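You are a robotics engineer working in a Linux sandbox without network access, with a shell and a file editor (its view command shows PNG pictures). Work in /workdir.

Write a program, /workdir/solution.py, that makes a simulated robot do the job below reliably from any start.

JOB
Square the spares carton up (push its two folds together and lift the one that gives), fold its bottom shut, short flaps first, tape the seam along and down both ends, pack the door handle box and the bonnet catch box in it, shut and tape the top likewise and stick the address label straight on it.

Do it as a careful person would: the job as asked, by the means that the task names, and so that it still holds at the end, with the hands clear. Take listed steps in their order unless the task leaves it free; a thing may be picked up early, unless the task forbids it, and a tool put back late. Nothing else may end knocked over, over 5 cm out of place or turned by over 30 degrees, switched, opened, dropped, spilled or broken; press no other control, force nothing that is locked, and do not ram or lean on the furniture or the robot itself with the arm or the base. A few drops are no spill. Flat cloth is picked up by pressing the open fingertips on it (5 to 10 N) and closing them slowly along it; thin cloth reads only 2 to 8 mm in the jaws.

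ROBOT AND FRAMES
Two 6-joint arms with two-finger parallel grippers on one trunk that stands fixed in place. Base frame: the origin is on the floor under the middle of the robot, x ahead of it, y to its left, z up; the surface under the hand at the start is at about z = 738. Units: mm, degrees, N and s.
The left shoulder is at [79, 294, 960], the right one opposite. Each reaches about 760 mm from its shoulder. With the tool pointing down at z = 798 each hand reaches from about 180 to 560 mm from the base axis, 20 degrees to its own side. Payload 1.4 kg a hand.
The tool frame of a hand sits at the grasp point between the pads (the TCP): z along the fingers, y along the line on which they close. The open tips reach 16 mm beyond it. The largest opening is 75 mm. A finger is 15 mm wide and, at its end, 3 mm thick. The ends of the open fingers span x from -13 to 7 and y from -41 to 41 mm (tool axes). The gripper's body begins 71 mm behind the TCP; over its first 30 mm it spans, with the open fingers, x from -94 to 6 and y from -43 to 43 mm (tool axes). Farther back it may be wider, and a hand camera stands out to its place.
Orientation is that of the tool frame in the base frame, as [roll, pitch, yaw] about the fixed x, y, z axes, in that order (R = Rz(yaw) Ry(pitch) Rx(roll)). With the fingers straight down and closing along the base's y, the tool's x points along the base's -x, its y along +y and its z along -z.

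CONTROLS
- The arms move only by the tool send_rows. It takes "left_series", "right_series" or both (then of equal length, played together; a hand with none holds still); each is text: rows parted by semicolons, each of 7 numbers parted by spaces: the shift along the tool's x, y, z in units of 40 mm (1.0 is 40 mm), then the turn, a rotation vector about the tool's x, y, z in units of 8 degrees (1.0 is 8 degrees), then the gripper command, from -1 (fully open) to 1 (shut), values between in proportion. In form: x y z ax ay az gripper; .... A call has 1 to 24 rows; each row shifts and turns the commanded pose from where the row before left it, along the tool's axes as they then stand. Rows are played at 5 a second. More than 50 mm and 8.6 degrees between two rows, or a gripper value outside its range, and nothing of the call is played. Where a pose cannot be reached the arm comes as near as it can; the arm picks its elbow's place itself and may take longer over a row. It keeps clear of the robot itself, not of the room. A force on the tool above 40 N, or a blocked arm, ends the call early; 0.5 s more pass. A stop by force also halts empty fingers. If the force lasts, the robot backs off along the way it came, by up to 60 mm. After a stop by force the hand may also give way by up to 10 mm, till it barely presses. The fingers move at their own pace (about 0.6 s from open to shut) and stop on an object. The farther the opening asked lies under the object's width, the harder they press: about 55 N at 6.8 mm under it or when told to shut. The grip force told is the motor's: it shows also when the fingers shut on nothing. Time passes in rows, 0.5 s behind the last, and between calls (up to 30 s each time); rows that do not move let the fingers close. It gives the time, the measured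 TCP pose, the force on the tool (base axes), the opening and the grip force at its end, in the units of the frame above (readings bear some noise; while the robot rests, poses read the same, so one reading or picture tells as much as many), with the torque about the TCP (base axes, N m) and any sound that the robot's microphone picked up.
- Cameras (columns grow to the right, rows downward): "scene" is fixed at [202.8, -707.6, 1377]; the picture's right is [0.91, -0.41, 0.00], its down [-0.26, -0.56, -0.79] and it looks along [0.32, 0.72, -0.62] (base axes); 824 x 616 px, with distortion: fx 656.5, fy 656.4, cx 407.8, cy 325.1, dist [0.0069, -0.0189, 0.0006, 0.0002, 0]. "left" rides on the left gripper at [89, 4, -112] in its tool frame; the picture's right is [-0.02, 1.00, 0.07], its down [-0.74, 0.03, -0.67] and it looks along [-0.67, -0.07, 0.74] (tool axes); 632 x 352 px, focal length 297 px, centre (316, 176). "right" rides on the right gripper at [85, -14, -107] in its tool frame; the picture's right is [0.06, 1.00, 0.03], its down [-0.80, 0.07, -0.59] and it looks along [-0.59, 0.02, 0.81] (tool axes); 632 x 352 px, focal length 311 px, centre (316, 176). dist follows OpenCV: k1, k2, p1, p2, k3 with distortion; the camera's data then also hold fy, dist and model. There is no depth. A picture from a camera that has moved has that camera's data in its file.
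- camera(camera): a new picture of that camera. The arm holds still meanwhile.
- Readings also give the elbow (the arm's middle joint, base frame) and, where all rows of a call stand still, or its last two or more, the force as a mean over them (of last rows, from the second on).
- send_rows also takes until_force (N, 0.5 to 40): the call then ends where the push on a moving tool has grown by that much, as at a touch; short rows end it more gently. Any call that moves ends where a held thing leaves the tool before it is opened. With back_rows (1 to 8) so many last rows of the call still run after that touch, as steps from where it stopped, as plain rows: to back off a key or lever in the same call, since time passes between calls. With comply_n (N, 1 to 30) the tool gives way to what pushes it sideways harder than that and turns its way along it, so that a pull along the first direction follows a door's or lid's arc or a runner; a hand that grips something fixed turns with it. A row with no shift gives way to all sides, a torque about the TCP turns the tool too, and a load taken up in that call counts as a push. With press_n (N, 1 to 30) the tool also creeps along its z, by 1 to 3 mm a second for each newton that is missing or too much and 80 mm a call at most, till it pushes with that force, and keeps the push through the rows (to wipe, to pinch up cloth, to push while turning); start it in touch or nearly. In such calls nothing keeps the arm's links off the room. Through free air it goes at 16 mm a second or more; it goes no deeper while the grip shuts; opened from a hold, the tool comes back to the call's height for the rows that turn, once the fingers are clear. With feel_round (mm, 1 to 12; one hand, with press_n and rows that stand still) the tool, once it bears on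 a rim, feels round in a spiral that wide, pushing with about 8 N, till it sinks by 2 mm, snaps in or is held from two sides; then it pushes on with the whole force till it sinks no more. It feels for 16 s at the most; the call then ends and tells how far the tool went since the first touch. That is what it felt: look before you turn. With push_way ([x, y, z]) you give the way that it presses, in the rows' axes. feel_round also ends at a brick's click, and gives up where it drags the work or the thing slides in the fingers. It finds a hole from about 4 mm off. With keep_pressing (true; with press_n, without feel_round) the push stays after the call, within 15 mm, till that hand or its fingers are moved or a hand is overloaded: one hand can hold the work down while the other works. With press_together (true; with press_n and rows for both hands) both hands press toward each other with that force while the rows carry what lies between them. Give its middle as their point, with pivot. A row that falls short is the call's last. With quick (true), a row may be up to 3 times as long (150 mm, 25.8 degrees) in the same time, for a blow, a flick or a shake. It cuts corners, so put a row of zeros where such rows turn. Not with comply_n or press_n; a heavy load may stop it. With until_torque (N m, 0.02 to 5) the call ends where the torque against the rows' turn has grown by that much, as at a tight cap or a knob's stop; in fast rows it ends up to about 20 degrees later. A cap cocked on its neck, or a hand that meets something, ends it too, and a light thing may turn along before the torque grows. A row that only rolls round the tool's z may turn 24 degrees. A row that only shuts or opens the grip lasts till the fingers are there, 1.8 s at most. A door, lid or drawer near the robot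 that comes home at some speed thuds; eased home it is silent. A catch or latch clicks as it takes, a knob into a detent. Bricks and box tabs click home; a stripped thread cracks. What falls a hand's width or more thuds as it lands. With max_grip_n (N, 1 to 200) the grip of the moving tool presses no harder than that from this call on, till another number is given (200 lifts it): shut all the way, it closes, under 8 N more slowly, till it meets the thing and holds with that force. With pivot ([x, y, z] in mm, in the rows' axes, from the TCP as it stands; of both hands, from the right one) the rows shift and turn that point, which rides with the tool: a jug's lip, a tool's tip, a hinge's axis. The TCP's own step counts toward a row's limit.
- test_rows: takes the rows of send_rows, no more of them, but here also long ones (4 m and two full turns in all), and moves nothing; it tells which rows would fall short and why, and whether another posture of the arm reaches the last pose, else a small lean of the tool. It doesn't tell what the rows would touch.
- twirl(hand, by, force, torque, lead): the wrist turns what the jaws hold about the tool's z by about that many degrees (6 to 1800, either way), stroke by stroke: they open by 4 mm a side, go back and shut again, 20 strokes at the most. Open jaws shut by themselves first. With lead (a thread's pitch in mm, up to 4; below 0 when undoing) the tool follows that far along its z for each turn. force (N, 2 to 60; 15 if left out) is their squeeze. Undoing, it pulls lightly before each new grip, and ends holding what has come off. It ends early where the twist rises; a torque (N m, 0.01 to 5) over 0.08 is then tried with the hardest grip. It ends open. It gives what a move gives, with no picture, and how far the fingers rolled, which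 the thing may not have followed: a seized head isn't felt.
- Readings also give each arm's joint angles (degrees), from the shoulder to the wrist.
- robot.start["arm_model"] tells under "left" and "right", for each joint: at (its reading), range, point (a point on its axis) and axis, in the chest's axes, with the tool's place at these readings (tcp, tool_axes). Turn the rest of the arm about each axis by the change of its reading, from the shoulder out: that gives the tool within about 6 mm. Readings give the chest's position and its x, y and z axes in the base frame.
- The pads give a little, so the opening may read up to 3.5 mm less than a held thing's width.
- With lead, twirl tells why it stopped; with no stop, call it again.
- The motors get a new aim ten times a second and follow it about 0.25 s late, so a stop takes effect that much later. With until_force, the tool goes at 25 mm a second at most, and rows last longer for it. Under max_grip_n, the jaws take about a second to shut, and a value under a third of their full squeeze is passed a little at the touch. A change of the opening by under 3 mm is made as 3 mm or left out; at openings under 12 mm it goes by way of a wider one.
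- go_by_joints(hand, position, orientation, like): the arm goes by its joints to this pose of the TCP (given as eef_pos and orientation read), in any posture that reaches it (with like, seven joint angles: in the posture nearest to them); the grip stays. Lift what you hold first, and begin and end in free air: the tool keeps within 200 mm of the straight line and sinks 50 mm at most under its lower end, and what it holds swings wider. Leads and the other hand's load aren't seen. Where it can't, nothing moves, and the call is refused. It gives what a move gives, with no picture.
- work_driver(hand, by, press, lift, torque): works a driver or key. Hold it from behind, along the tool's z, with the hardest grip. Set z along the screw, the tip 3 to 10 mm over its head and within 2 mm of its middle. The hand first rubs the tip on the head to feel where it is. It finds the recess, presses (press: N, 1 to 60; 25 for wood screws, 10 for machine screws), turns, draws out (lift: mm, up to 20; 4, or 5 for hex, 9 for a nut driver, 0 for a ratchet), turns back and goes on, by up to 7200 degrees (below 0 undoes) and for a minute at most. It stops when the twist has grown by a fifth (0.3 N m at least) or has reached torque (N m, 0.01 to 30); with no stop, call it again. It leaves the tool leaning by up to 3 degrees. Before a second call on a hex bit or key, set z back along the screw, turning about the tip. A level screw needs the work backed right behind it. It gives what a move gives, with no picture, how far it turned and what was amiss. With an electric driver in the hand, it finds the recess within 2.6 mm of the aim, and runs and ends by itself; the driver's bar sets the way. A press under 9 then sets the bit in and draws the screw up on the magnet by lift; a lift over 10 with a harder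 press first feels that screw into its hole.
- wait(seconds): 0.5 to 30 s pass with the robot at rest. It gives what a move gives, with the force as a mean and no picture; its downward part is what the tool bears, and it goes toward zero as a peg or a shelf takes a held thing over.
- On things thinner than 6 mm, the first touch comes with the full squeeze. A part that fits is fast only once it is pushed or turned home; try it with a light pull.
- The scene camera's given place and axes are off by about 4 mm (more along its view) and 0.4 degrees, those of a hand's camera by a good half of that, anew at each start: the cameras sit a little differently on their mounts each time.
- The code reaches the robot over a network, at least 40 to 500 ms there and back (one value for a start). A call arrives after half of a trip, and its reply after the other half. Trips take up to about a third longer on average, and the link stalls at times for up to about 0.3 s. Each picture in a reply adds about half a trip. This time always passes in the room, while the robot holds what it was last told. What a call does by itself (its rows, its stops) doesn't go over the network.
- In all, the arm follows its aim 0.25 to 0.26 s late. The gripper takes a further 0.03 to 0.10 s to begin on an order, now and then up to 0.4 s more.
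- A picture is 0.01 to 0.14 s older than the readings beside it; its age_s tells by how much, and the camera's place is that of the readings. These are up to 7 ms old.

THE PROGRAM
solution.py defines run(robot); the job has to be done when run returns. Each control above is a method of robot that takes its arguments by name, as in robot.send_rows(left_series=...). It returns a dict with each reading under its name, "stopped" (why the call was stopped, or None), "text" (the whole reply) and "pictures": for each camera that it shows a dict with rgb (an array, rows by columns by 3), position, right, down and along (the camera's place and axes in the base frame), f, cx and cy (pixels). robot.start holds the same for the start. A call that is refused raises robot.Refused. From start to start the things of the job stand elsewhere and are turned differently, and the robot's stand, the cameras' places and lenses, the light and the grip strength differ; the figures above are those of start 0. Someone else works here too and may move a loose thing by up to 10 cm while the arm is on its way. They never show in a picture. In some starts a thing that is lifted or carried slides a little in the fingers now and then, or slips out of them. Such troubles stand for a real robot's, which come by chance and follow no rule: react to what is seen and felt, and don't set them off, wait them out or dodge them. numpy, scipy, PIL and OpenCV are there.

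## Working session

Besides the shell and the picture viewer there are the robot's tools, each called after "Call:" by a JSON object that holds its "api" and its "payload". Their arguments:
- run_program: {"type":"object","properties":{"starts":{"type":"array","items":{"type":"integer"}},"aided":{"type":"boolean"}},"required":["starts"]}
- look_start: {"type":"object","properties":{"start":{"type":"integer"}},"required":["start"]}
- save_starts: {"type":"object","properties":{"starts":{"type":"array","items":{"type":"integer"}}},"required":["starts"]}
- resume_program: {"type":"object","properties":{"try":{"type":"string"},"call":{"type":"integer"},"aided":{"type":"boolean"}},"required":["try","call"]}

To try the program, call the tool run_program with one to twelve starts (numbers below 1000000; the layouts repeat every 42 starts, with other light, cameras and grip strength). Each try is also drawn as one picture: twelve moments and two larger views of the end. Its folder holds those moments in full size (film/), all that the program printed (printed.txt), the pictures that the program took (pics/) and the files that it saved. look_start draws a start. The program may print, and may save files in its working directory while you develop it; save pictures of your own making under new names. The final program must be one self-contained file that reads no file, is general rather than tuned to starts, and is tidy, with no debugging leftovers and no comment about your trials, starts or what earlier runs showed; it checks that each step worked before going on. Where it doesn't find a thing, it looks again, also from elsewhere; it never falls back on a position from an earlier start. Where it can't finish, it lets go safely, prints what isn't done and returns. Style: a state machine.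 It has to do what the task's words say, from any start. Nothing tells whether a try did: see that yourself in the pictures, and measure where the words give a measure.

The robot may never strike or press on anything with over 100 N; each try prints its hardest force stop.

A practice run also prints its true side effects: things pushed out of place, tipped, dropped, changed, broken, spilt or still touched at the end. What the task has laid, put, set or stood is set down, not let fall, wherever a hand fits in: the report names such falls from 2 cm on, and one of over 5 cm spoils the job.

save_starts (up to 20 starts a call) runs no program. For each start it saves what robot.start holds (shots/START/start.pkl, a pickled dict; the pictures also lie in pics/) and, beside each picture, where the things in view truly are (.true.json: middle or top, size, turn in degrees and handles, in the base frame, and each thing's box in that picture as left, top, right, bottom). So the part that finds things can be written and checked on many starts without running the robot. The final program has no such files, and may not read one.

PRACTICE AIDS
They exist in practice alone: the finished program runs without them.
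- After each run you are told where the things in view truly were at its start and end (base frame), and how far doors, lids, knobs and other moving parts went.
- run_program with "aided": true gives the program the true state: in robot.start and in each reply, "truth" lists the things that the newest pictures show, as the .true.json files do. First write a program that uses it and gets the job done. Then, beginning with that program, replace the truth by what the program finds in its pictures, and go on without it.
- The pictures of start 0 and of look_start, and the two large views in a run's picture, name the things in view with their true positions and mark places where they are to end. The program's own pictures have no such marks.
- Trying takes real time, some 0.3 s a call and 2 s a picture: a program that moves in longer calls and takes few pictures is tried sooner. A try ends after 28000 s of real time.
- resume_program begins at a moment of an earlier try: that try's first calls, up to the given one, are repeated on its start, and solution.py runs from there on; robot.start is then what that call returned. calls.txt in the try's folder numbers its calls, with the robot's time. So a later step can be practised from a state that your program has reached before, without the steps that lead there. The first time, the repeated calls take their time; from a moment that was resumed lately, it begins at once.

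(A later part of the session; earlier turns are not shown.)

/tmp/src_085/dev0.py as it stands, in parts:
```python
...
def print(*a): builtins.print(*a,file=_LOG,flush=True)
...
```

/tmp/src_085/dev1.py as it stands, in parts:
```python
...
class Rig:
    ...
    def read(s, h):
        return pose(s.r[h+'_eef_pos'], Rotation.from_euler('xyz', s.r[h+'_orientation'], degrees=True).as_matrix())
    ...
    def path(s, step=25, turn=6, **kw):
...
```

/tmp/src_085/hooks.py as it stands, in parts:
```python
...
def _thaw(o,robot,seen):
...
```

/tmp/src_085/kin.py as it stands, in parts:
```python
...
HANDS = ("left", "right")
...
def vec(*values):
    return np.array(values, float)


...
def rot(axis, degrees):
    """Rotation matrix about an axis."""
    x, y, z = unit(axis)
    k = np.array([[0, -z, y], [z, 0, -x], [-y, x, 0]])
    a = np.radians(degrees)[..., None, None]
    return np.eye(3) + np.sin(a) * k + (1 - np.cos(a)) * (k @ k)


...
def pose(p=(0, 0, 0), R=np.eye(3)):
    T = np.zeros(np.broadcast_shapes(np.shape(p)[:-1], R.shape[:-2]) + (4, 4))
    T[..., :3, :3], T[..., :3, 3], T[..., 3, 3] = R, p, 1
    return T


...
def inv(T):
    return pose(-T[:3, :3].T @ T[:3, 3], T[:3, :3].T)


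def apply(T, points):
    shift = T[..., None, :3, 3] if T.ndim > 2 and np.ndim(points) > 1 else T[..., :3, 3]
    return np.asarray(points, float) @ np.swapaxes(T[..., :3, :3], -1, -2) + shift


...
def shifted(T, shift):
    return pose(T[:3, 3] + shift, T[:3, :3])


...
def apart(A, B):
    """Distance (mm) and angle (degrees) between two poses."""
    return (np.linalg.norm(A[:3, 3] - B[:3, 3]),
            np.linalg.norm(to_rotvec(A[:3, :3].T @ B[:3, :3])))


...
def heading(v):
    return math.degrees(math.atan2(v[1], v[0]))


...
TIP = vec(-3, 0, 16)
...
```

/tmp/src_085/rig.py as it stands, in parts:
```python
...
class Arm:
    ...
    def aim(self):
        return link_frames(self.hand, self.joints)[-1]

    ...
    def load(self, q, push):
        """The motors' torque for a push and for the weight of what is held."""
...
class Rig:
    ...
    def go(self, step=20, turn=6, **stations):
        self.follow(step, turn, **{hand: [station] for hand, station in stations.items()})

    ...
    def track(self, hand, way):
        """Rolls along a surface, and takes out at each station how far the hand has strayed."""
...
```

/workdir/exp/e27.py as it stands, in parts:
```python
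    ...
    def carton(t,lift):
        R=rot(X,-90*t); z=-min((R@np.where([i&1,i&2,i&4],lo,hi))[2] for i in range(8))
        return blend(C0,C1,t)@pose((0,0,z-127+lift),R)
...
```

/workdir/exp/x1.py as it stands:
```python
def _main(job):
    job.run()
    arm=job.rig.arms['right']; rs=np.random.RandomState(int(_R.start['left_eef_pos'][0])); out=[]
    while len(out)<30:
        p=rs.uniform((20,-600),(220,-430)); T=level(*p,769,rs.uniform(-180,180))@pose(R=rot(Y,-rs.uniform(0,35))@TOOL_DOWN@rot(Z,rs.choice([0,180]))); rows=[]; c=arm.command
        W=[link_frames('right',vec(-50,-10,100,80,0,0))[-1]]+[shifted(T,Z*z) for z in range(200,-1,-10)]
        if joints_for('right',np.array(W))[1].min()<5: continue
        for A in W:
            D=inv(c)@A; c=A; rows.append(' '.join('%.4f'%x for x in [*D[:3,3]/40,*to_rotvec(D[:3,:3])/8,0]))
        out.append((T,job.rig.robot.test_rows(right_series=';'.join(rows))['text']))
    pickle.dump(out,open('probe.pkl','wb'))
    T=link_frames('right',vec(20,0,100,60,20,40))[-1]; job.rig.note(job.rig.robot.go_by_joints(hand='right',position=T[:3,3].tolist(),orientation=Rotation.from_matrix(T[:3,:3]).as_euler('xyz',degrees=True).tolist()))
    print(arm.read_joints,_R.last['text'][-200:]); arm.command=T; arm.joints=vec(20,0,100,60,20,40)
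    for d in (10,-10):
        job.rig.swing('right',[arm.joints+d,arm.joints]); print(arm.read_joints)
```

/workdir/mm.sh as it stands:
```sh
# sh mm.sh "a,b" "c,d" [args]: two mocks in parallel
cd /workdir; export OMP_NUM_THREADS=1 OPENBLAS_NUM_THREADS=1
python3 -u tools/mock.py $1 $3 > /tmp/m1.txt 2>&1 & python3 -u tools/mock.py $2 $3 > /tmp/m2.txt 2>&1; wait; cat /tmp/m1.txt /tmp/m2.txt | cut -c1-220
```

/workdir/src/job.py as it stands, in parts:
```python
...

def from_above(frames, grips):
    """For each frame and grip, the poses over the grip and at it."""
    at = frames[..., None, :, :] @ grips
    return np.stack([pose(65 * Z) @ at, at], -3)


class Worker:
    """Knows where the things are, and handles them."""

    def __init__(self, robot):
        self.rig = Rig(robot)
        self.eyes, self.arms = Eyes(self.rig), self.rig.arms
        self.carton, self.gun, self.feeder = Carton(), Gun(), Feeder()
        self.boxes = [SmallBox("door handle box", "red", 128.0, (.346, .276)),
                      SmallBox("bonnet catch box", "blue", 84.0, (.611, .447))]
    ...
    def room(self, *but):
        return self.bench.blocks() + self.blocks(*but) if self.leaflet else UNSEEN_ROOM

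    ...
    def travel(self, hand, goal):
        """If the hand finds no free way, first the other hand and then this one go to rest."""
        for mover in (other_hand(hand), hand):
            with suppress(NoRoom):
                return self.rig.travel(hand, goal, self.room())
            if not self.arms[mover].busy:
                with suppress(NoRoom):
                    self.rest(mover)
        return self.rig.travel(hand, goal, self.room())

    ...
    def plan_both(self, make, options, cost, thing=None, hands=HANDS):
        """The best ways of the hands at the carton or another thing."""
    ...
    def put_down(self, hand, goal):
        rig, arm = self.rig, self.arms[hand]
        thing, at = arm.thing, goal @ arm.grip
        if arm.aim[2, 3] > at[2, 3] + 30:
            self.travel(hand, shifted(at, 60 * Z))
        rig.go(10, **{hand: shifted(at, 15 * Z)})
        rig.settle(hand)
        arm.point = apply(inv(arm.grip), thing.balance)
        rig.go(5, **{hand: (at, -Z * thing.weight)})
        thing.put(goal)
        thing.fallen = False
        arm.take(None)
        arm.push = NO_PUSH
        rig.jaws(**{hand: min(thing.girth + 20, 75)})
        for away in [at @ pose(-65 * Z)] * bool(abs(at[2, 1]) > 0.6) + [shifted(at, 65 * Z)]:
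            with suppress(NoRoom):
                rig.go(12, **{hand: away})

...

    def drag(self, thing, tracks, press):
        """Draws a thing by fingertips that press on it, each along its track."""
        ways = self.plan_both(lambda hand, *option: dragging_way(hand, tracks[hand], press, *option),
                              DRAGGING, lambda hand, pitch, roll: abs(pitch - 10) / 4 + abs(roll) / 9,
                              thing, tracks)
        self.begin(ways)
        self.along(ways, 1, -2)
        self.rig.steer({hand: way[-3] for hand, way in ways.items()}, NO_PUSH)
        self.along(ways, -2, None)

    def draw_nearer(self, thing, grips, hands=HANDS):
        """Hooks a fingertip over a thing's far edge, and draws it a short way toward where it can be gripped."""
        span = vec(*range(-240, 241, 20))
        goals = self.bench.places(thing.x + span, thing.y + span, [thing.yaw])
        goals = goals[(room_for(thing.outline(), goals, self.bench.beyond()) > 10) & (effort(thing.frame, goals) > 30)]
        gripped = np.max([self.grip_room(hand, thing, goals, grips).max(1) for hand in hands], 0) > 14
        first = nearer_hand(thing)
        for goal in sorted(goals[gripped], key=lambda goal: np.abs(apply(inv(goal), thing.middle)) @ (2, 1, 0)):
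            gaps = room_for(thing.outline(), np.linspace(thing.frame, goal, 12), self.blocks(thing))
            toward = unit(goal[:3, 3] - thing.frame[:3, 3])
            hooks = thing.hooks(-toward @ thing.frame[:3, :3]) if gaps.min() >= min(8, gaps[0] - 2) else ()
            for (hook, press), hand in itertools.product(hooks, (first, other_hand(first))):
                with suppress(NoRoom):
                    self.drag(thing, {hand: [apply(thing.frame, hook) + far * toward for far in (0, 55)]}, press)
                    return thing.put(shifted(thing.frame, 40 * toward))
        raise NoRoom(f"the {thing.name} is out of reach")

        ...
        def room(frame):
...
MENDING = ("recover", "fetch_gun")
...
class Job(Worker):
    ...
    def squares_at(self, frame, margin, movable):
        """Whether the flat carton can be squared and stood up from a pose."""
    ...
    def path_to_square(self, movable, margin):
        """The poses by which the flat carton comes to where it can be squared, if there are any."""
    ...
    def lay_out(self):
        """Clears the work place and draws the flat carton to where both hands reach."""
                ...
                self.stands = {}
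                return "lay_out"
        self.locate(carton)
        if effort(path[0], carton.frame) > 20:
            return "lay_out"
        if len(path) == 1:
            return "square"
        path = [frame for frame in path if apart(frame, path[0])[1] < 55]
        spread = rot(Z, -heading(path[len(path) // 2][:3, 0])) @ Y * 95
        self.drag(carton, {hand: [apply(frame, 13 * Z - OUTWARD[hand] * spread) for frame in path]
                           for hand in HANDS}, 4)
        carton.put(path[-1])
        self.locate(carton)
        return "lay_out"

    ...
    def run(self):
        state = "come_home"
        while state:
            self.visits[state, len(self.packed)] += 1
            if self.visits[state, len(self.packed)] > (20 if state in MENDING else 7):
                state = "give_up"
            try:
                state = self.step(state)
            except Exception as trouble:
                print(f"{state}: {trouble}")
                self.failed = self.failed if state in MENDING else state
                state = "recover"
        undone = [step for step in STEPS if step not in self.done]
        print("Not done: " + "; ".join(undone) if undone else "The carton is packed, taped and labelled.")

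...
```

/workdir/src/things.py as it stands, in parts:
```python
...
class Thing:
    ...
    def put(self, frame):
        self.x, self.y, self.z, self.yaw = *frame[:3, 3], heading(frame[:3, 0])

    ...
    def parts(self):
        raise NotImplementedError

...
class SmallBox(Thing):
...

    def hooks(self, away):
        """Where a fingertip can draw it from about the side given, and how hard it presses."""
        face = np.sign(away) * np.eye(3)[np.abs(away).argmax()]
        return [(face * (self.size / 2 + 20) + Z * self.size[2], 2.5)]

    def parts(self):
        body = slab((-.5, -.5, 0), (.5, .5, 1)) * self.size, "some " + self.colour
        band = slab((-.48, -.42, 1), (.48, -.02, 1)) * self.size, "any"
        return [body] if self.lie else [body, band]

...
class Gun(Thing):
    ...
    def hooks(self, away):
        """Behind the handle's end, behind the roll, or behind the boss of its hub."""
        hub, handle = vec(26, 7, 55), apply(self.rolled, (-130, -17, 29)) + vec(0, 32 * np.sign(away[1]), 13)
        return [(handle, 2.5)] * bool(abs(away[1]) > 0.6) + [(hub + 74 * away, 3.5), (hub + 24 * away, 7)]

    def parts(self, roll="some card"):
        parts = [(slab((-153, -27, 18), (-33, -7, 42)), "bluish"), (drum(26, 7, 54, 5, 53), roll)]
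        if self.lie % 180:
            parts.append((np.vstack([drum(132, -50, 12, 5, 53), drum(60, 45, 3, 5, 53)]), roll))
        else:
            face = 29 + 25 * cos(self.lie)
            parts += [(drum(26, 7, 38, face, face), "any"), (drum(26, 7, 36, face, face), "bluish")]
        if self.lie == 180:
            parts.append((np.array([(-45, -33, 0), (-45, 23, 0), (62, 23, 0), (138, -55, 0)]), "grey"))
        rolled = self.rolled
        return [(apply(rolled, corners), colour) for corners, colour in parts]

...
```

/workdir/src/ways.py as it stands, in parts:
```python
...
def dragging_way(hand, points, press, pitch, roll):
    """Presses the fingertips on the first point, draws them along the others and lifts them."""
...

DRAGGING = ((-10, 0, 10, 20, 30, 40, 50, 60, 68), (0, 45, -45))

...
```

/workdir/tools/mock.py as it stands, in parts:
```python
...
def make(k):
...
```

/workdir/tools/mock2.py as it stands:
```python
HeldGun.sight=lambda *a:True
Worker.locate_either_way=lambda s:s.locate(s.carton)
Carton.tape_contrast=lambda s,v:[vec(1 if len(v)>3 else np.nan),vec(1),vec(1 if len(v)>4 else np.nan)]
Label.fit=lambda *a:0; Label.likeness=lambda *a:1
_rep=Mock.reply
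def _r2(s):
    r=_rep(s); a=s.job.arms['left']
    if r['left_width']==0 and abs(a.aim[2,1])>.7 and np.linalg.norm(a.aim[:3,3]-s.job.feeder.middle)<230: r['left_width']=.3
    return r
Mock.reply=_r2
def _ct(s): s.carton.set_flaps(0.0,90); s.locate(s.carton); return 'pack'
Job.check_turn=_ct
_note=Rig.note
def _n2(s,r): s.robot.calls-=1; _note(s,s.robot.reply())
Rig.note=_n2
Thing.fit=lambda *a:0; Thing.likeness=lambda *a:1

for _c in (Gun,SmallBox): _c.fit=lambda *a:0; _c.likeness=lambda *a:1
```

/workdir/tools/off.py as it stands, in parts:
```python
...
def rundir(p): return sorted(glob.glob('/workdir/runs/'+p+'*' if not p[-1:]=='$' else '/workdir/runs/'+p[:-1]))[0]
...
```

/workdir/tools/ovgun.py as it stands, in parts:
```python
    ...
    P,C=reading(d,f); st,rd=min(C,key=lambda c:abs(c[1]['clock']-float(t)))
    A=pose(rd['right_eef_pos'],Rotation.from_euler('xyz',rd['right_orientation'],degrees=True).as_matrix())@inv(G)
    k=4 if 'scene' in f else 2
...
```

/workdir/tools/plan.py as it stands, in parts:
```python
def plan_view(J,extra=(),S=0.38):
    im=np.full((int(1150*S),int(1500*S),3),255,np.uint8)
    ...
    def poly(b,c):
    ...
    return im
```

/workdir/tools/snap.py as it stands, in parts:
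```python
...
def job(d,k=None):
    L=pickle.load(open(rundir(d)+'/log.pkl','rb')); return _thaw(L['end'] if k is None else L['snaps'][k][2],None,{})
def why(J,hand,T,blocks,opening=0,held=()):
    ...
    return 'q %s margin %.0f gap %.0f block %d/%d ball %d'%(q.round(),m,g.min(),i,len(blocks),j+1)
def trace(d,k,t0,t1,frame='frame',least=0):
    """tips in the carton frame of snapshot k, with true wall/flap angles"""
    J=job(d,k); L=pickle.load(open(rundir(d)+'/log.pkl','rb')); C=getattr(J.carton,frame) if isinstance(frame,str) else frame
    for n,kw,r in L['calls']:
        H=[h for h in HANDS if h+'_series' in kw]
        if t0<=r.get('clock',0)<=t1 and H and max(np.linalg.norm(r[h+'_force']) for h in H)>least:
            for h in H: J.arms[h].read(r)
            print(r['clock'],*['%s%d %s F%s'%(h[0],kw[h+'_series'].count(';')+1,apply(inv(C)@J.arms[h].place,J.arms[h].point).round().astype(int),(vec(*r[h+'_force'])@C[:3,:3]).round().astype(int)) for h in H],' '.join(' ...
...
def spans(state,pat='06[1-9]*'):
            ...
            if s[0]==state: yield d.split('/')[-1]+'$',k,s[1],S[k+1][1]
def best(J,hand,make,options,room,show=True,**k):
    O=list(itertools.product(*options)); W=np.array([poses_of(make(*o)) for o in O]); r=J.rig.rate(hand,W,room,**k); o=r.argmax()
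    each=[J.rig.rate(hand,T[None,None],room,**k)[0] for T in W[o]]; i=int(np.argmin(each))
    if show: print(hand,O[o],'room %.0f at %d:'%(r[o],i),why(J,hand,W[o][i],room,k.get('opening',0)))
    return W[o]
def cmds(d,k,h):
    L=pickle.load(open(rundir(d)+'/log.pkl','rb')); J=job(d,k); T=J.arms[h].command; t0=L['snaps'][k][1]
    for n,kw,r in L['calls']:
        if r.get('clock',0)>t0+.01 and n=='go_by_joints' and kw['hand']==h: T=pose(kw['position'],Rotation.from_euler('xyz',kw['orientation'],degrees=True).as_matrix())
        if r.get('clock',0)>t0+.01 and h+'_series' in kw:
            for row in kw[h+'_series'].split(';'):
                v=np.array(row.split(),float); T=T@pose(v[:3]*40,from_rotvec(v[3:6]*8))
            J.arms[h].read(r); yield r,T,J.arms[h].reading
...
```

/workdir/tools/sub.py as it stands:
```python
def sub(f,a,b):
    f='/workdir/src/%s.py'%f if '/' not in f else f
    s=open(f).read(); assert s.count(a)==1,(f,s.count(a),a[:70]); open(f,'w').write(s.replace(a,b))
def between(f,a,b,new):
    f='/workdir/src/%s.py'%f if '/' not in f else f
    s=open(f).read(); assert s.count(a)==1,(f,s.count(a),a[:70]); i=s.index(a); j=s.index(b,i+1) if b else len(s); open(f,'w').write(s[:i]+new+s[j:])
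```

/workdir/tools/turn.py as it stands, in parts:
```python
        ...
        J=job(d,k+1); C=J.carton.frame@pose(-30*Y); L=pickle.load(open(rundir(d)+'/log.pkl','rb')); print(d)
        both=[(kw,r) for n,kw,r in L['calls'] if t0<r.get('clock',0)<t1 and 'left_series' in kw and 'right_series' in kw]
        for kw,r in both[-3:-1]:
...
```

```bash
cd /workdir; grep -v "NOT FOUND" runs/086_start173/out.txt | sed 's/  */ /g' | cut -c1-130
```

```text
 see tape g #1 (557 -488 25) err [2 4 0] 0.5 0.73
hook 3 [ 5.2 28.6 55. ] 5
 224.7 [-47. 82. 19.] gun [-4. -9. 29.] 23.0 0 w 0.0
 226.1 [-30. 66. 18.] gun [-4. -9. 29.] 23.0 0 w 0.0
 227.2 [-25. 60. 18.] gun [-4. -9. 29.] 23.0 0 w 0.0
 230.4 [-23. 60. 88.] gun [-4. -9. 29.] 23.0 0 w 0.0
 see tape g #2 (560 -494 25) err [2 4 0] 0.9 0.77
hook 2 [ 42.7 -10.3 55. ] 7
 249.3 [21. 14. 63.] gun [-30. 21. 29.] 24.0 0 w 0.0
 250.3 [16. 18. 64.] gun [-35. 25. 29.] 24.0 0 w 0.0
 251.1 [16. 18. 64.] gun [-35. 25. 29.] 24.0 0 w 0.0
 255.6 [14. 19. 87.] gun [-35. 25. 29.] 24.0 0 w 0.0
 see tape g #3 (520 -481 25) err [3 5 0] 0.4 0.79
hook 1 [ 76.6 -47. 55. ] 3.5
 273.2 [ 52. -19. 56.] gun [-29. 17. 29.] 25.0 0 w 0.0
 274.1 [ 50. -19. 56.] gun [-30. 17. 29.] 25.0 0 w 0.0
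 274.9 [ 48. -18. 56.] gun [-31. 19. 29.] 26.0 0 w 0.0
 278.0 [ 47. -17. 86.] gun [-31. 19. 29.] 26.0 0 w 0.0
 see tape g #4 (488 -472 27) err [3 5 0] 0.2 0.79
hook 0 [-130. -49. 42.] 2.5
 295.1 [-159. -12. 34.] gun [-20. -17. 30.] -2.0 0 w 0.0
 295.9 [-160. -12. 31.] gun [-20. -17. 29.] -3.0 0 w 0.0
 296.7 [-160. -15. 29.] gun [-19. -16. 29.] -2.0 0 w 0.0
 299.2 [-156. -17. 76.] gun [-19. -16. 29.] -2.0 0 w 0.0
 see tape g #5 (483 -495 -0) err [5 0 0] 1.0 0.66
stand -1
 313.6 [-56. -16. 77.] gun [-5. -0. 29.] -2.0 0 w 48.0
 see tape g #6 (483 -495 0) err [5 0 0] 1.2 0.74
 317.5 [-56. -16. 13.] gun [-5. -0. 29.] -2.0 0 w 48.0
 318.4 [-56. -16. 10.] gun [-5. -0. 29.] -2.0 0 w 48.0
 322.7 [-55. -16. 67.] gun [-5. 2. 86.] -1.0 0 w 21.8
 325.9 [-57. -38. 94.] gun [ -7. -15. 82.] -2.0 76 w 21.8
 326.8 [-57. -37. 94.] gun [ -8. -13. 82.] -2.0 76 w 21.8
 329.6 [-60. -37. 79.] gun [-10. -12. 66.] -2.0 77 w 21.8
 332.5 [-85. 20. 89.] gun [-13. 7. 62.] -2.0 90 w 41.8
 334.7 [-60. -36. 139.] gun [-59. -9. 42.] 6.0 90 w 41.8
0 recover t336 cpu5
 339.8 [-62. -35. 207.] gun [-59. -9. 42.] 6.0 90 w 41.8
 see tape g #7 (437 -588 -22) err [ 13 -84 90] -28.6 tilt 90 0.19 lie 180
 see tape g #7 (431 -512 7) err [ 7 -8 90] -0.3 tilt 90 0.87 lie 90
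 see tape g #7 (430 -511 7) err [ 6 -7 90] 0.4 tilt 90 0.82 lie -90
 see tape g #9 (431 -510 6) err [ 7 -7 90] -1.2 tilt 90 0.89 lie 90
 see tape g #9 (429 -511 7) err [ 5 -7 90] -0.3 tilt 90 0.82 lie -90
 see tape g #11 (431 -510 6) err [ 7 -6 90] -0.7 tilt 90 0.89 lie 90
 see tape g #11 (429 -511 7) err [ 5 -7 90] -0.2 tilt 90 0.82 lie -90
 see carton #14 (512 -215 -77) err [-4 -2 0] -1.0 skew 2/2 rblf 0/-0 0/0 0/0 0/0 0.98
1 fetch_gun t379 cpu12
 see tape g #15 (430 -510 7) err [ 6 -6 90] -0.2 tilt 90 0.84 lie -90
 395.3 [ 14. 8. 135.] gun [-4. 7. 42.] 6.0 90 w 74.9
 see tape g #16 (433 -510 7) err [ 9 -6 90] 0.1 tilt 90 0.88 lie -90
 398.9 [16. 5. 73.] gun [-4. 7. 42.] 6.0 90 w 74.9
 399.7 [18. 8. 71.] gun [-4. 7. 42.] 6.0 90 w 74.9
 404.6 [ 19. 8. 127.] gun [-3. 9. 98.] 7.0 90 w 53.8
 409.0 [24. 7. 83.] gun [ 2. 32. 69.] -22.0 32 w 53.8
 409.9 [24. 8. 74.] gun [ 2. 33. 60.] -22.0 32 w 53.8
 412.5 [23. 6. 59.] gun [ 1. 29. 45.] -22.0 33 w 53.8
 415.8 [-23. -33. 81.] gun [-18. 6. 28.] -34.0 0 w 70.7
 418.0 [ 24. 5. 120.] gun [-10. 15. 28.] -33.0 0 w 70.7
 see tape g #17 (422 -502 -31) err [ 4 -5 1] 1.2 0.77
 see tape g #17 (405 -521 -31) err [-13 -24 1] 1.4 0.57 lie 90
 see tape g #17 (413 -517 -27) err [ -5 -20 1] 5.1 0.50 lie -90
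 see tape g #19 (421 -503 -31) err [ 3 -6 1] 0.9 0.73
 see tape g #19 (403 -520 -30) err [-15 -23 1] 1.6 0.30 lie 90
 see tape g #21 (421 -503 -31) err [ 3 -5 1] 0.8 0.73
 see tape g #21 (405 -519 -30) err [-13 -22 1] 2.2 0.29 lie 90
2 fetch_gun t449 cpu22
 see tape g #22 (421 -501 -31) err [ 3 -4 1] 0.7 0.71
 458.6 [-56. -15. 78.] gun [-6. 3. 28.] -33.0 0 w 47.8
 see tape g #23 (422 -502 -31) err [ 4 -5 1] 0.7 0.76
 462.5 [-53. -15. 17.] gun [-6. 3. 28.] -33.0 0 w 47.8
 463.4 [-55. -16. 12.] gun [-6. 3. 28.] -33.0 0 w 47.8
 467.9 [-55. -16. 68.] gun [-5. 4. 86.] -32.0 0 w 21.8
 472.4 [ 31. -50. 32.] gun [43. 1. 48.] 29.0 3 w 21.8
 473.2 [ 29. -51. 26.] gun [42. 1. 42.] 29.0 3 w 21.8
 475.5 [ 36. -50. 13.] gun [48. 1. 31.] 30.0 2 w 21.8
 478.3 [ 30. -51. 71.] gun [49. -1. 28.] 29.0 0 w 41.8
 see tape g #24 (464 -523 32) err [1 5 1] 1.9 0.74
stand 1
 489.3 [-55. -17. 78.] gun [-4. -4. 28.] 29.0 0 w 47.8
 see tape g #25 (464 -523 31) err [1 6 1] 1.4 0.77
 493.4 [-55. -19. 15.] gun [-4. -4. 28.] 29.0 0 w 47.8
 494.2 [-55. -16. 11.] gun [-4. -4. 28.] 29.0 0 w 47.8
 498.5 [-54. -13. 66.] gun [-3. 0. 84.] 30.0 0 w 21.8
 504.0 [-44. 42. 64.] gun [-28. -6. 84.] -24.0 77 w 21.8
 504.9 [-45. 41. 61.] gun [-28. -7. 81.] -24.0 76 w 21.8
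 507.3 [-47. 40. 36.] gun [-29. -7. 58.] -23.0 74 w 21.8
 510.2 [-47. 42. 94.] gun [-26. -9. 94.] -23.0 73 w 41.9
3 recover t511 cpu26
 515.2 [-51. 50. 145.] gun [-29. -4. 129.] -28.0 70 w 42.6
TROUBLE stopped in row 3 (right hand): the held thing left the tool; the commanded pose is now the measured one
 520.9 [-55. 44. 203.] gun [-43. -14. 176.] -43.0 61 w 42.7
peak MB 208
```

```bash
cd /workdir && cat > /tmp/e.py <<'E'
exec(open('/workdir/tools/sub.py').read())
between('job','def from_above','class Worker','''def clear_of(at):
    """Where a hand comes from and goes back to: over a grip, or behind it if one finger is below the other."""
    return np.where(np.abs(at[..., 2:3, 1:2]) > 0.6, at @ pose(-65 * Z), pose(65 * Z) @ at)


def from_above(frames, grips):
    """For each frame and grip, the poses over the grip and at it."""
    at = frames[..., None, :, :] @ grips
    return np.stack([clear_of(at), at], -3)


''')
sub('job','''        for away in [at @ pose(-65 * Z)] * bool(abs(at[2, 1]) > 0.6) + [shifted(at, 65 * Z)]:
            with suppress(NoRoom):
                rig.go(12, **{hand: away})''','''        with suppress(NoRoom):
            rig.go(12, **{hand: clear_of(at)})''')
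sub('job','self.travel(hand, shifted(at, 60 * Z))','self.travel(hand, shifted(clear_of(at), -5 * Z))')
sub('job','if arm.aim[2, 3] > at[2, 3] + 30:','if apart(arm.aim, at)[0] > 30:')
between('things','    def hooks(self, away):\n        """Behind the handle','    def parts(self, roll','''    def hooks(self, away):
        """Behind the handle's end, the roll, the boss of its hub, or the roller."""
        hub, (handle, roller) = vec(26, 7, 55), apply(self.rolled, [(-130, -17, 29), (132, -50, 29)])
        return [(handle + (0, 32 * np.sign(away[1]), 13), 2.5)] * bool(abs(away[1]) > 0.6) + [
            (hub + 74 * away, 3.5), (hub + 24 * away, 7), (roller + 32 * away + 25 * Z, 3.5)]

''')
E
python3 /tmp/e.py; cat > /tmp/c.py <<'E'
exec(open('/workdir/tools/snap.py').read())
d='085_start201$'
for k in (6,9):
    J=job(d,k); p=J.path_to_square(J.movable,18); print(k,p[0][:3,3],p[-1][:3,3],heading(p[0][:3,0]),heading(p[-1][:3,0]),[J.squares_at(p[0],m,J.movable) for m in (9,6,3,0)])
trace(d,6,370,432,np.eye(4))
E
python3 /tmp/c.py
```

```text
6 [ 406.1 -377.7  735.7] [ 400.  -330.   735.7] -100.72518907135927 -90.0 [False, False, False, True]
9 [ 406.8 -369.8  735.7] [ 400.  -330.   735.7] -99.67929880185518 -90.0 [False, False, True, True]
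370.6 l1 [ 385 -234  752] F[ 2 -2  4] r1 [ 420 -422  750] F[ 1 -1  6]   
374.0 l14 [ 383 -235  780] F[ 0 -1 -1] r14 [ 415 -422  782] F[-1  0  1]   
379.4 l24 [ 342 -250  890] F[ 1 -1  0]   
381.1 l5 [ 350 -242  935] F[ 2 -3  0]   
382.2 l1 [ 350 -242  936] F[-1  0  1]   
385.3 r6 [ 328 -325  931] F[ 1 -1  0]   
386.6 r1 [ 328 -324  932] F[ 0  0 -1]   
392.1 l2 [ 347 -250  915] F[0 0 0]   
394.7 r3 [ 334 -363  940] F[ 1 -1  0]   
399.0 l1 [ 347 -251  920] F[ 0  0 -1] r1 [ 333 -363  940] F[1 0 0]   
403.6 l20 [ 415 -283  783] F[-1  0 -1]   
406.0 r9 [ 395 -472  785] F[-2  1  0]   
411.5 l24 [ 402 -253  752] F[0 0 6] r24 [ 405 -449  751] F[-1 -3  5]   
413.0 l5 [ 393 -237  751] F[ 0 -2  6] r5 [ 410 -433  750] F[-1 -2  5]   
413.8 l1 [ 392 -234  751] F[ 0 -1  5] r1 [ 411 -427  751] F[ 0 -2  5]   
414.6 l1 [ 391 -233  751] F[ 1 -1  5] r1 [ 411 -422  751] F[ 0 -3  3]   
418.0 l14 [ 391 -236  780] F[ 0 -1 -1] r14 [ 408 -423  781] F[0 0 0]   
422.8 l21 [ 349 -256  932] F[ 1 -2  1]   
423.9 l1 [ 348 -256  932] F[0 0 1]   
427.2 r7 [ 328 -325  944] F[ 1 -1  0]   
428.5 r1 [ 327 -325  944] F[1 0 0]   
```

```bash
cd /workdir && cat > /tmp/c.py <<'E'
exec(open('/workdir/tools/snap.py').read())
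import re
for pat in ('07[5-8]*','080*','085*'):
  for d,k,t0,t1 in spans('lay_out',pat):
    L=pickle.load(open(rundir(d)+'/log.pkl','rb')); J=_thaw(L['snaps'][k][2],None,{}); K=_thaw(L['snaps'][k+1][2],None,{})
    C=[r for n,kw,r in L['calls'] if t0<r.get('clock',0)<t1 and 'left_series' in kw and 'right_series' in kw and r['left_eef_pos'][2]<790 and r['right_eef_pos'][2]<790]
    if len(C)<3: continue
    r=C[-1]; s=''
    for h in HANDS:
        a=J.arms[h]; a.read(r); P=a.place; up=P[2,:3]
        p=apply(inv(K.carton.frame)@P,TIP); s+=' | %s tilt x%+3.0f y%+3.0f at %s Fz%.0f'%(h[0],np.degrees(np.arcsin(up[0])),np.degrees(np.arcsin(up[1])),p.round().astype(int),r[h+'_force'][2])
    mid=sum(apply(inv(K.carton.frame)@J.arms[h].place,TIP) for h in HANDS)/2
    print(d.replace('_start','/')[:-1],'moved %.0f %.0f'%apart(J.carton.frame,K.carton.frame),'slip %.0f'%np.hypot(*mid[:2]),re.sub(' +',' ',s))
E
python3 /tmp/c.py
```

```text
075/11 moved 122 13 slip 13  | l tilt x-21 y -0 at [-89 -11 16] Fz4 | r tilt x-13 y -1 at [100 -11 17] Fz6
075/14 moved 18 21 slip 2  | l tilt x-13 y +1 at [-92 17 14] Fz4 | r tilt x-11 y -0 at [ 90 -21 16] Fz7
075/17 moved 10 31 slip 9  | l tilt x -7 y -1 at [-89 -16 11] Fz4 | r tilt x -9 y +0 at [97 32 13] Fz2
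075/18 moved 52 7 slip 9  | l tilt x-28 y+28 at [-98 5 15] Fz3 | r tilt x-11 y +0 at [ 87 -19 15] Fz5
075/19 moved 67 20 slip 11  | l tilt x-20 y -1 at [-92 19 14] Fz3 | r tilt x-11 y -1 at [ 86 -41 14] Fz4
075/19 moved 5 7 slip 4  | l tilt x-11 y +1 at [-99 5 13] Fz5 | r tilt x-12 y +0 at [ 93 -10 14] Fz4
076/23 moved 84 5 slip 67  | l tilt x-34 y-33 at [-149 -45 16] Fz5 | r tilt x-13 y -0 at [ 41 -33 17] Fz5
076/23 moved 59 7 slip 8  | l tilt x-21 y+21 at [-102 6 15] Fz8 | r tilt x-13 y +0 at [86 -9 17] Fz4
076/25 moved 89 35 slip 17  | l tilt x-15 y +2 at [-81 -54 16] Fz3 | r tilt x+11 y -0 at [52 72 14] Fz4
076/26 moved 46 25 slip 5  | l tilt x-34 y +1 at [-88 -15 19] Fz3 | r tilt x-11 y -0 at [97 11 16] Fz7
076/28 moved 40 1 slip 8  | l tilt x-19 y +0 at [-95 -23 11] Fz3 | r tilt x -8 y -0 at [96 7 12] Fz2
076/29 moved 28 26 slip 9  | l tilt x-20 y -0 at [-98 31 13] Fz3 | r tilt x -6 y +1 at [ 87 -17 14] Fz6
076/31 moved 47 7 slip 9  | l tilt x-10 y +0 at [-102 -19 11] Fz2 | r tilt x -8 y -1 at [86 26 15] Fz6
076/32 moved 117 3 slip 14  | l tilt x-31 y -0 at [-107 1 16] Fz5 | r tilt x-11 y +0 at [79 -1 17] Fz4
076/34 moved 64 20 slip 22  | l tilt x-13 y +2 at [-80 -57 16] Fz4 | r tilt x +9 y +0 at [43 81 14] Fz4
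076/34 moved 13 14 slip 2  | l tilt x -7 y -2 at [-87 -43 14] Fz5 | r tilt x -7 y +1 at [85 47 16] Fz8
077/1 moved 34 1 slip 6  | l tilt x-41 y +0 at [-101 2 16] Fz4 | r tilt x-11 y -0 at [89 -6 16] Fz4
077/10 moved 83 49 slip 7  | l tilt x -8 y +8 at [ 72 -63 16] Fz6 | r tilt x -3 y +0 at [-63 74 14] Fz4
077/10 moved 54 48 slip 9  | l tilt x -4 y -1 at [ 8 -84 16] Fz6 | r tilt x-28 y-28 at [ 2 98 18] Fz3
077/10 moved 124 50 slip 5  | l tilt x-12 y -2 at [-71 -54 15] Fz4 | r tilt x-13 y-15 at [73 64 13] Fz2
077/12 moved 94 15 slip 17  | l tilt x-12 y +1 at [-93 -32 14] Fz4 | r tilt x+10 y +0 at [71 58 14] Fz3
077/2 moved 40 6 slip 6  | l tilt x-30 y +0 at [-81 -39 16] Fz5 | r tilt x-11 y -1 at [94 40 14] Fz3
077/35 moved 70 13 slip 6  | l tilt x-20 y +1 at [-96 10 15] Fz5 | r tilt x -9 y -0 at [92 2 14] Fz6
077/37 moved 15 14 slip 7  | l tilt x -7 y -1 at [-89 4 13] Fz5 | r tilt x-10 y +0 at [103 -1 15] Fz3
077/39 moved 16 51 slip 4  | l tilt x-10 y -1 at [-72 -56 15] Fz4 | r tilt x-11 y -1 at [77 63 15] Fz6
077/39 moved 32 11 slip 5  | l tilt x-10 y -0 at [-90 -8 14] Fz4 | r tilt x -9 y -0 at [98 13 15] Fz5
077/4 moved 22 37 slip 18  | l tilt x-41 y +1 at [-56 84 18] Fz5 | r tilt x-12 y +0 at [ 21 -88 16] Fz4
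077/4 moved 75 47 slip 8  | l tilt x-42 y +0 at [-92 22 19] Fz3 | r tilt x-13 y -1 at [ 87 -38 18] Fz8
077/4 moved 5 3 slip 4  | l tilt x-31 y +0 at [-99 -12 17] Fz5 | r tilt x-13 y -0 at [92 10 17] Fz6
077/40 moved 58 10 slip 7  | l tilt x-41 y -0 at [-94 8 18] Fz5 | r tilt x-13 y +0 at [ 92 -22 17] Fz5
078/1 moved 25 2 slip 7  | l tilt x-41 y +0 at [-102 8 15] Fz4 | r tilt x-11 y -0 at [89 -1 15] Fz6
078/10 moved 45 49 slip 7  | l tilt x-12 y -0 at [ 67 -62 15] Fz4 | r tilt x -4 y +3 at [-66 76 15] Fz3
078/10 moved 31 52 slip 9  | l tilt x-10 y +1 at [ 4 -90 16] Fz4 | r tilt x -2 y +2 at [ 10 102 12] Fz2
078/10 moved 66 47 slip 5  | l tilt x-12 y -1 at [-72 -53 14] Fz4 | r tilt x-21 y-23 at [81 58 16] Fz2
078/11 moved 123 13 slip 14  | l tilt x-21 y -0 at [-87 -12 16] Fz4 | r tilt x-12 y -0 at [101 -11 17] Fz4
078/12 moved 95 16 slip 15  | l tilt x-12 y +0 at [-95 -32 14] Fz5 | r tilt x+10 y +0 at [73 53 14] Fz5
078/16 moved 48 16 slip 6  | l tilt x -9 y -1 at [-83 -33 14] Fz5 | r tilt x-11 y +0 at [94 37 15] Fz5
078/37 moved 15 13 slip 9  | l tilt x -7 y -1 at [-89 4 13] Fz5 | r tilt x-10 y -0 at [106 1 15] Fz2
078/4 moved 33 40 slip 13  | l tilt x-43 y +1 at [-55 82 19] Fz2 | r tilt x-13 y +0 at [ 31 -88 17] Fz6
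078/4 moved 44 27 slip 9  | l tilt x-32 y +2 at [-95 43 17] Fz4 | r tilt x-13 y +1 at [ 77 -45 17] Fz5
078/40 moved 85 2 slip 7  | l tilt x-42 y -0 at [-95 14 19] Fz6 | r tilt x-13 y +0 at [ 88 -26 19] Fz3
080/127 moved 26 3 slip 5  | l tilt x-41 y +0 at [-102 6 15] Fz3 | r tilt x-11 y -1 at [92 -1 15] Fz4
080/137 moved 125 13 slip 10  | l tilt x-20 y -0 at [-91 -10 14] Fz5 | r tilt x-12 y -0 at [98 -9 17] Fz5
080/138 moved 103 9 slip 16  | l tilt x-20 y +1 at [-95 -36 16] Fz5 | r tilt x+10 y -0 at [72 59 14] Fz3
080/142 moved 52 15 slip 14  | l tilt x -9 y -0 at [-80 -24 13] Fz4 | r tilt x-11 y -0 at [100 44 14] Fz5
080/147 moved 29 7 slip 3  | l tilt x-31 y +1 at [-87 -35 17] Fz4 | r tilt x-12 y -0 at [92 37 15] Fz4
080/150 moved 3 49 slip 7  | l tilt x -7 y -2 at [-71 -55 12] Fz4 | r tilt x -8 y +0 at [83 63 14] Fz8
080/150 moved 8 24 slip 4  | l tilt x -7 y -2 at [-94 -3 11] Fz5 | r tilt x -9 y -0 at [100 7 15] Fz5
080/152 moved 48 25 slip 2  | l tilt x-33 y +1 at [-93 -13 19] Fz3 | r tilt x-10 y -1 at [96 12 15] Fz6
080/158 moved 110 3 slip 22  | l tilt x-31 y +0 at [-117 0 16] Fz4 | r tilt x-11 y +0 at [73 -2 16] Fz4
080/160 moved 75 27 slip 11  | l tilt x-12 y +1 at [-78 -54 16] Fz4 | r tilt x+10 y +0 at [62 69 14] Fz4
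080/164 moved 32 44 slip 7  | l tilt x-21 y +1 at [-41 91 14] Fz5 | r tilt x-13 y +0 at [ 28 -85 15] Fz5
080/164 moved 15 31 slip 7  | l tilt x-22 y +1 at [-90 48 13] Fz4 | r tilt x-11 y -0 at [ 80 -39 14] Fz7
080/166 moved 52 9 slip 11  | l tilt x-42 y -0 at [-97 6 19] Fz5 | r tilt x-14 y -0 at [ 89 -27 19] Fz6
085/171 moved 32 31 slip 7  | l tilt x -8 y -2 at [-90 -6 13] Fz2 | r tilt x -6 y +6 at [102 12 13] Fz4
085/173 moved 104 15 slip 22  | l tilt x-42 y -0 at [-97 13 18] Fz4 | r tilt x-11 y +0 at [ 78 -53 16] Fz5
085/173 moved 16 5 slip 5  | l tilt x-20 y +0 at [-97 10 15] Fz6 | r tilt x-12 y +0 at [ 90 -18 16] Fz6
085/174 moved 52 22 slip 5  | l tilt x-32 y +0 at [-90 -32 18] Fz6 | r tilt x -8 y -2 at [91 23 17] Fz6
085/183 moved 11 26 slip 6  | l tilt x-32 y +1 at [-88 50 15] Fz5 | r tilt x-11 y +0 at [ 77 -45 14] Fz5
085/183 moved 36 3 slip 7  | l tilt x-31 y +0 at [-100 22 15] Fz4 | r tilt x-12 y -0 at [ 86 -22 14] Fz5
085/189 moved 11 6 slip 3  | l tilt x-29 y -0 at [-85 -37 15] Fz6 | r tilt x-11 y +0 at [92 39 15] Fz6
085/190 moved 35 38 slip 10  | l tilt x -7 y -2 at [-83 -32 14] Fz7 | r tilt x -8 y +1 at [89 52 14] Fz5
085/192 moved 2 47 slip 6  | l tilt x -8 y -1 at [-72 -56 13] Fz2 | r tilt x -8 y +0 at [80 65 15] Fz5
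085/192 moved 26 25 slip 1  | l tilt x -6 y -2 at [-97 -6 11] Fz5 | r tilt x -9 y +0 at [97 8 15] Fz6
085/194 moved 46 24 slip 2  | l tilt x-30 y -0 at [-97 -9 15] Fz4 | r tilt x-10 y +0 at [93 10 17] Fz6
085/201 moved 45 11 slip 50  | l tilt x-38 y+39 at [-137 -47 16] Fz4 | r tilt x-11 y +1 at [41 22 15] Fz6
085/201 moved 3 1 slip 48  | l tilt x-33 y+33 at [-138 -39 16] Fz5 | r tilt x-12 y -1 at [46 12 15] Fz3
085/201 moved 3 0 slip 44  | l tilt x-33 y+33 at [-134 -38 15] Fz6 | r tilt x-12 y -1 at [50 10 15] Fz4
085/201 moved 2 0 slip 43  | l tilt x-33 y+33 at [-133 -37 16] Fz6 | r tilt x-12 y -1 at [52 12 15] Fz4
085/201 moved 3 1 slip 39  | l tilt x-33 y+33 at [-129 -38 16] Fz5 | r tilt x-12 y -1 at [56 11 15] Fz3
085/201 moved 3 1 slip 36  | l tilt x-33 y+33 at [-127 -34 16] Fz6 | r tilt x-12 y -1 at [59 10 15] Fz5
085/204 moved 66 5 slip 5  | l tilt x-42 y +0 at [-95 7 19] Fz5 | r tilt x-12 y -0 at [ 95 -17 17] Fz5
085/206 moved 25 39 slip 17  | l tilt x-19 y -0 at [-47 86 44] Fz-1 | r tilt x-10 y -0 at [ 14 -97 46] Fz-1
085/206 moved 8 36 slip 4  | l tilt x-19 y +0 at [-90 44 43] Fz0 | r tilt x-10 y -0 at [ 82 -47 46] Fz0
```

```bash
cd /workdir && cat > /tmp/e.py <<'E'
exec(open('/workdir/tools/sub.py').read())
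between('job','''        spread = rot(Z, -heading(path''','''        carton.put(path[-1])''','''        across = rot(Z, -heading(path[len(path) // 2][:3, 0])) @ Y
        spots = {"left": across * (145, 95, 0) + 11 * Z, "right": -95 * across + 13 * Z}
        self.drag(carton, {hand: [apply(frame, spots[hand]) for frame in path] for hand in HANDS}, left=4, right=5)
''')
sub('job','''    def drag(self, thing, tracks, press):
        """Draws a thing by fingertips that press on it, each along its track."""
        ways = self.plan_both(lambda hand, *option: dragging_way(hand, tracks[hand], press, *option),
                              DRAGGING, lambda hand, pitch, roll: abs(pitch - 10) / 4 + abs(roll) / 9,
                              thing, tracks)''','''    def drag(self, thing, tracks, **presses):
        """Draws a thing by fingertips that press on it, each along its track."""
        ways = self.plan_both(lambda hand, *option: dragging_way(hand, tracks[hand], presses[hand], *option),
                              DRAGGING, dragging_cost, thing, tracks)''')
sub('job','''for far in (0, 55)]}, press)''','''for far in (0, 55)]},
                              **{hand: press})''')
sub('ways','''DRAGGING = (''','''def dragging_cost(hand, pitch, roll):
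    """The tips are to bear with their pads, for the fingers' backs are slippery."""
    return abs(pitch - 10) / 4 + abs(roll) * (1 / 9 + pitch ** 2 / 4000)


DRAGGING = (''')
sub('job','(20 if state in MENDING else 7)','(25 if state in MENDING else 10)')
E
python3 /tmp/e.py; timeout 570 sh mm.sh 33,75,117,23,65,10 18,4,1,36,12,34 s=stand_up
```

```text
33 ok stand_up t179 calls 87 pics 15 cpu 29 lay_outs 2
75 ok stand_up t183 calls 90 pics 16 cpu 29 lay_outs 2
117 FAIL lay_out 1 NoRoom('the left hand has no room for that') lay_out:600 drag:267 plan_both:120 plan:109
23 ok stand_up t139 calls 67 pics 14 cpu 13 lay_outs 2
65 ok stand_up t166 calls 86 pics 16 cpu 17 lay_outs 2
10 ok stand_up t183 calls 107 pics 26 cpu 72 lay_outs 4
18 ok stand_up t109 calls 48 pics 12 cpu 5 lay_outs 2
4 ok stand_up t198 calls 105 pics 22 cpu 24 lay_outs 3
1 ok stand_up t162 calls 85 pics 16 cpu 13 lay_outs 2
36 ok stand_up t145 calls 69 pics 14 cpu 9 lay_outs 2
12 ok stand_up t128 calls 66 pics 14 cpu 7 lay_outs 2
34 ok stand_up t134 calls 66 pics 14 cpu 13 lay_outs 2
```

```bash
cd /workdir && cat > /tmp/c.py <<'E'
exec(open('/workdir/tools/mock.py').read())
_s=open('/workdir/tools/snap.py').read(); exec(_s[_s.index('def why'):_s.index('def trace')]); exec(_s[_s.index('def best'):_s.index('def cmds')])
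np.set_printoptions(precision=0,suppress=True)
for k in (33,117,23):
    m,j=make(k); j.park=lambda b,*a:b.put(j.bench.at(400,200,0))
    def dr(thing,tracks,**p):
        for h in tracks:
            print(k,h,tracks[h][0],tracks[h][-1])
            for roll in (0,45,-45): best(j,h,partial(dragging_way,h,tracks[h],4),(DRAGGING[0],(roll,)),j.room(thing))
        raise StopIteration
    j.drag=dr
    with suppress(StopIteration): j.lay_out()
E
python3 /tmp/c.py
```

```text
33 left [ 440. -282.  745.] [ 382. -187.  745.]
left (50, 0) room 0 at 1: q [-57.  81.  37.  12.   0.   0.] margin 7 gap 0 block 0/12 ball 19
left (50, 45) room 14 at 1: q [-60.  79.  43.   8.   2.  43.] margin 14 gap 22 block 0/12 ball 19
left (50, -45) room 14 at 1: q [-54.  79.  43.   8.  -2. -43.] margin 14 gap 22 block 0/12 ball 19
33 right [ 381. -514.  747.] [ 418. -423.  747.]
right (20, 0) room 51 at 1: q [-34.  32. 117.  10.   0.   0.] margin 58 gap 51 block 0/12 ball 26
right (20, 45) room 48 at 1: q [-38.  32. 120.   8.   2.  41.] margin 55 gap 48 block 0/12 ball 26
right (20, -45) room 48 at 1: q [-29.  32. 120.   8.  -2. -41.] margin 55 gap 48 block 0/12 ball 27
117 left [ 456. -293.  746.] [ 346. -129.  746.]
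left (50, 0) room -10 at 1: q [-56.  92.  14.  24.   0.   0.] margin -10 gap 1 block 0/12 ball 19
left (60, 45) room -4 at 1: q [-59.  79.  51. -10.   3.  44.] margin 24 gap -4 block 0/12 ball 19
left (60, -45) room -4 at 1: q [-53.  79.  51. -10.  -3. -44.] margin 24 gap -4 block 0/12 ball 19
117 right [ 378. -519.  748.] [ 405. -362.  748.]
right (20, 0) room 49 at 16: q [-10.  27. 126.   9.  -8.  23.] margin 49 gap 52 block 0/12 ball 26
right (10, 45) room 48 at 1: q [-39.  37. 107.  26.   1.  41.] margin 62 gap 48 block 0/12 ball 26
right (20, -45) room 48 at 1: q [-30.  31. 120.   9.  -2. -41.] margin 55 gap 48 block 0/12 ball 27
23 left [ 485. -213.  741.] [362. -96. 741.]
left (50, 0) room -0 at 1: q [-50.  71.  59.   0.   0.   0.] margin 36 gap -0 block 0/12 ball 19
left (50, 45) room 21 at 1: q [-53.  70.  62.  -3.   2.  43.] margin 40 gap 21 block 0/12 ball 19
left (50, -45) room 21 at 1: q [-47.  70.  62.  -3.  -2. -43.] margin 40 gap 21 block 0/12 ball 19
23 right [ 461. -451.  743.] [ 390. -335.  743.]
right (10, 0) room 49 at 0: q [-21.  43.  88.  39.   0.   0.] margin 49 gap 84 block 0/12 ball 27
right (20, 45) room 39 at 17: q [-10.  23. 136.   1.  -4.  55.] margin 39 gap 49 block 0/12 ball 26
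right (10, -45) room 48 at 1: q [-17.  45.  94.  31.  -1. -41.] margin 57 gap 48 block 0/12 ball 27
```

```bash
cd /workdir && cat > /tmp/e.py <<'E'
exec(open('/workdir/tools/sub.py').read())
sub('job','''        spots = {"left": across * (145, 95, 0) + 11 * Z,''','''        spots = {"left": rot(Z, 20) @ across * (145, 95, 0) + 12 * Z,''')
sub('ways','''DRAGGING = ((-10, 0, 10, 20, 30, 40, 50, 60, 68), (0, 45, -45))''','''DRAGGING = ((-10, 0, 10, 20, 30, 40, 45, 50, 55, 60, 68), (0, 22, -22, 45, -45))''')
E
python3 /tmp/e.py; timeout 570 sh mm.sh 33,75,117,159,23,65,52 18,4,1,36,12,34,24,38,22,11 "s=stand_up v" | grep -v "^lay_out\|^square\|choose.*,.*,"
```

```text
   choose left (45, 0) [3.9]
   choose right (10, 0) [49.3]
33 ok stand_up t177 calls 87 pics 15 cpu 31 lay_outs 2
   choose left (50, -22) [6.9]
   choose right (10, 0) [49.3]
75 ok stand_up t185 calls 91 pics 16 cpu 30 lay_outs 2
   choose left (50, -22) [6.8]
   choose right (10, 0) [49.3]
117 ok stand_up t179 calls 89 pics 16 cpu 18 lay_outs 2
   choose left (45, 0) [3.4]
   choose right (10, 0) [49.3]
159 ok stand_up t176 calls 87 pics 15 cpu 15 lay_outs 2
   choose left (40, -22) [16.9]
   choose right (10, 0) [49.]
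23 ok stand_up t136 calls 67 pics 14 cpu 13 lay_outs 2
   choose left (40, 0) [26.]
   choose right (10, 0) [49.1]
65 ok stand_up t166 calls 86 pics 16 cpu 20 lay_outs 2
   choose left (-10, 0) [12.8]
   choose right (0, 22) [1.8]
   choose left (0, 22) [28.6]
52 FAIL lay_out 2 NoRoom('the right hand has no room for that') lay_out:600 drag:267 plan_both:120 plan:109
   choose left (30, 0) [15.5]
   choose right (10, 0) [39.4]
18 ok stand_up t109 calls 48 pics 12 cpu 5 lay_outs 2
   choose left (30, 0) [38.9]
   choose right (10, 0) [46.1]
   choose left (20, 0) [18.5]
   choose right (10, 0) [45.9]
4 ok stand_up t198 calls 105 pics 22 cpu 25 lay_outs 3
   choose left (30, 0) [31.7]
   choose right (10, 0) [47.4]
1 ok stand_up t162 calls 85 pics 16 cpu 14 lay_outs 2
   choose left (30, 0) [45.8]
   choose right (10, 0) [49.5]
36 ok stand_up t145 calls 69 pics 14 cpu 9 lay_outs 2
   choose left (10, 0) [38.5]
   choose right (-10, 0) [22.5]
12 ok stand_up t128 calls 66 pics 14 cpu 7 lay_outs 2
   choose left (10, 0) [41.4]
   choose right (-10, 0) [22.6]
34 ok stand_up t134 calls 66 pics 14 cpu 13 lay_outs 2
   choose left (10, 0) [37.4]
   choose right (10, 0) [22.]
   choose left (10, 0) [47.5]
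   choose right (10, 0) [48.5]
24 ok stand_up t198 calls 107 pics 22 cpu 25 lay_outs 3
   choose left (10, 0) [40.2]
   choose right (10, 0) [30.2]
   choose left (10, 0) [41.]
   choose right (10, 0) [49.]
38 ok stand_up t146 calls 71 pics 18 cpu 4 lay_outs 3
   choose left (10, 0) [39.1]
   choose right (10, 0) [48.8]
22 ok stand_up t130 calls 67 pics 14 cpu 10 lay_outs 2
   choose left (10, 0) [16.3]
   choose right (10, 0) [41.7]
11 ok stand_up t105 calls 48 pics 12 cpu 14 lay_outs 2
```

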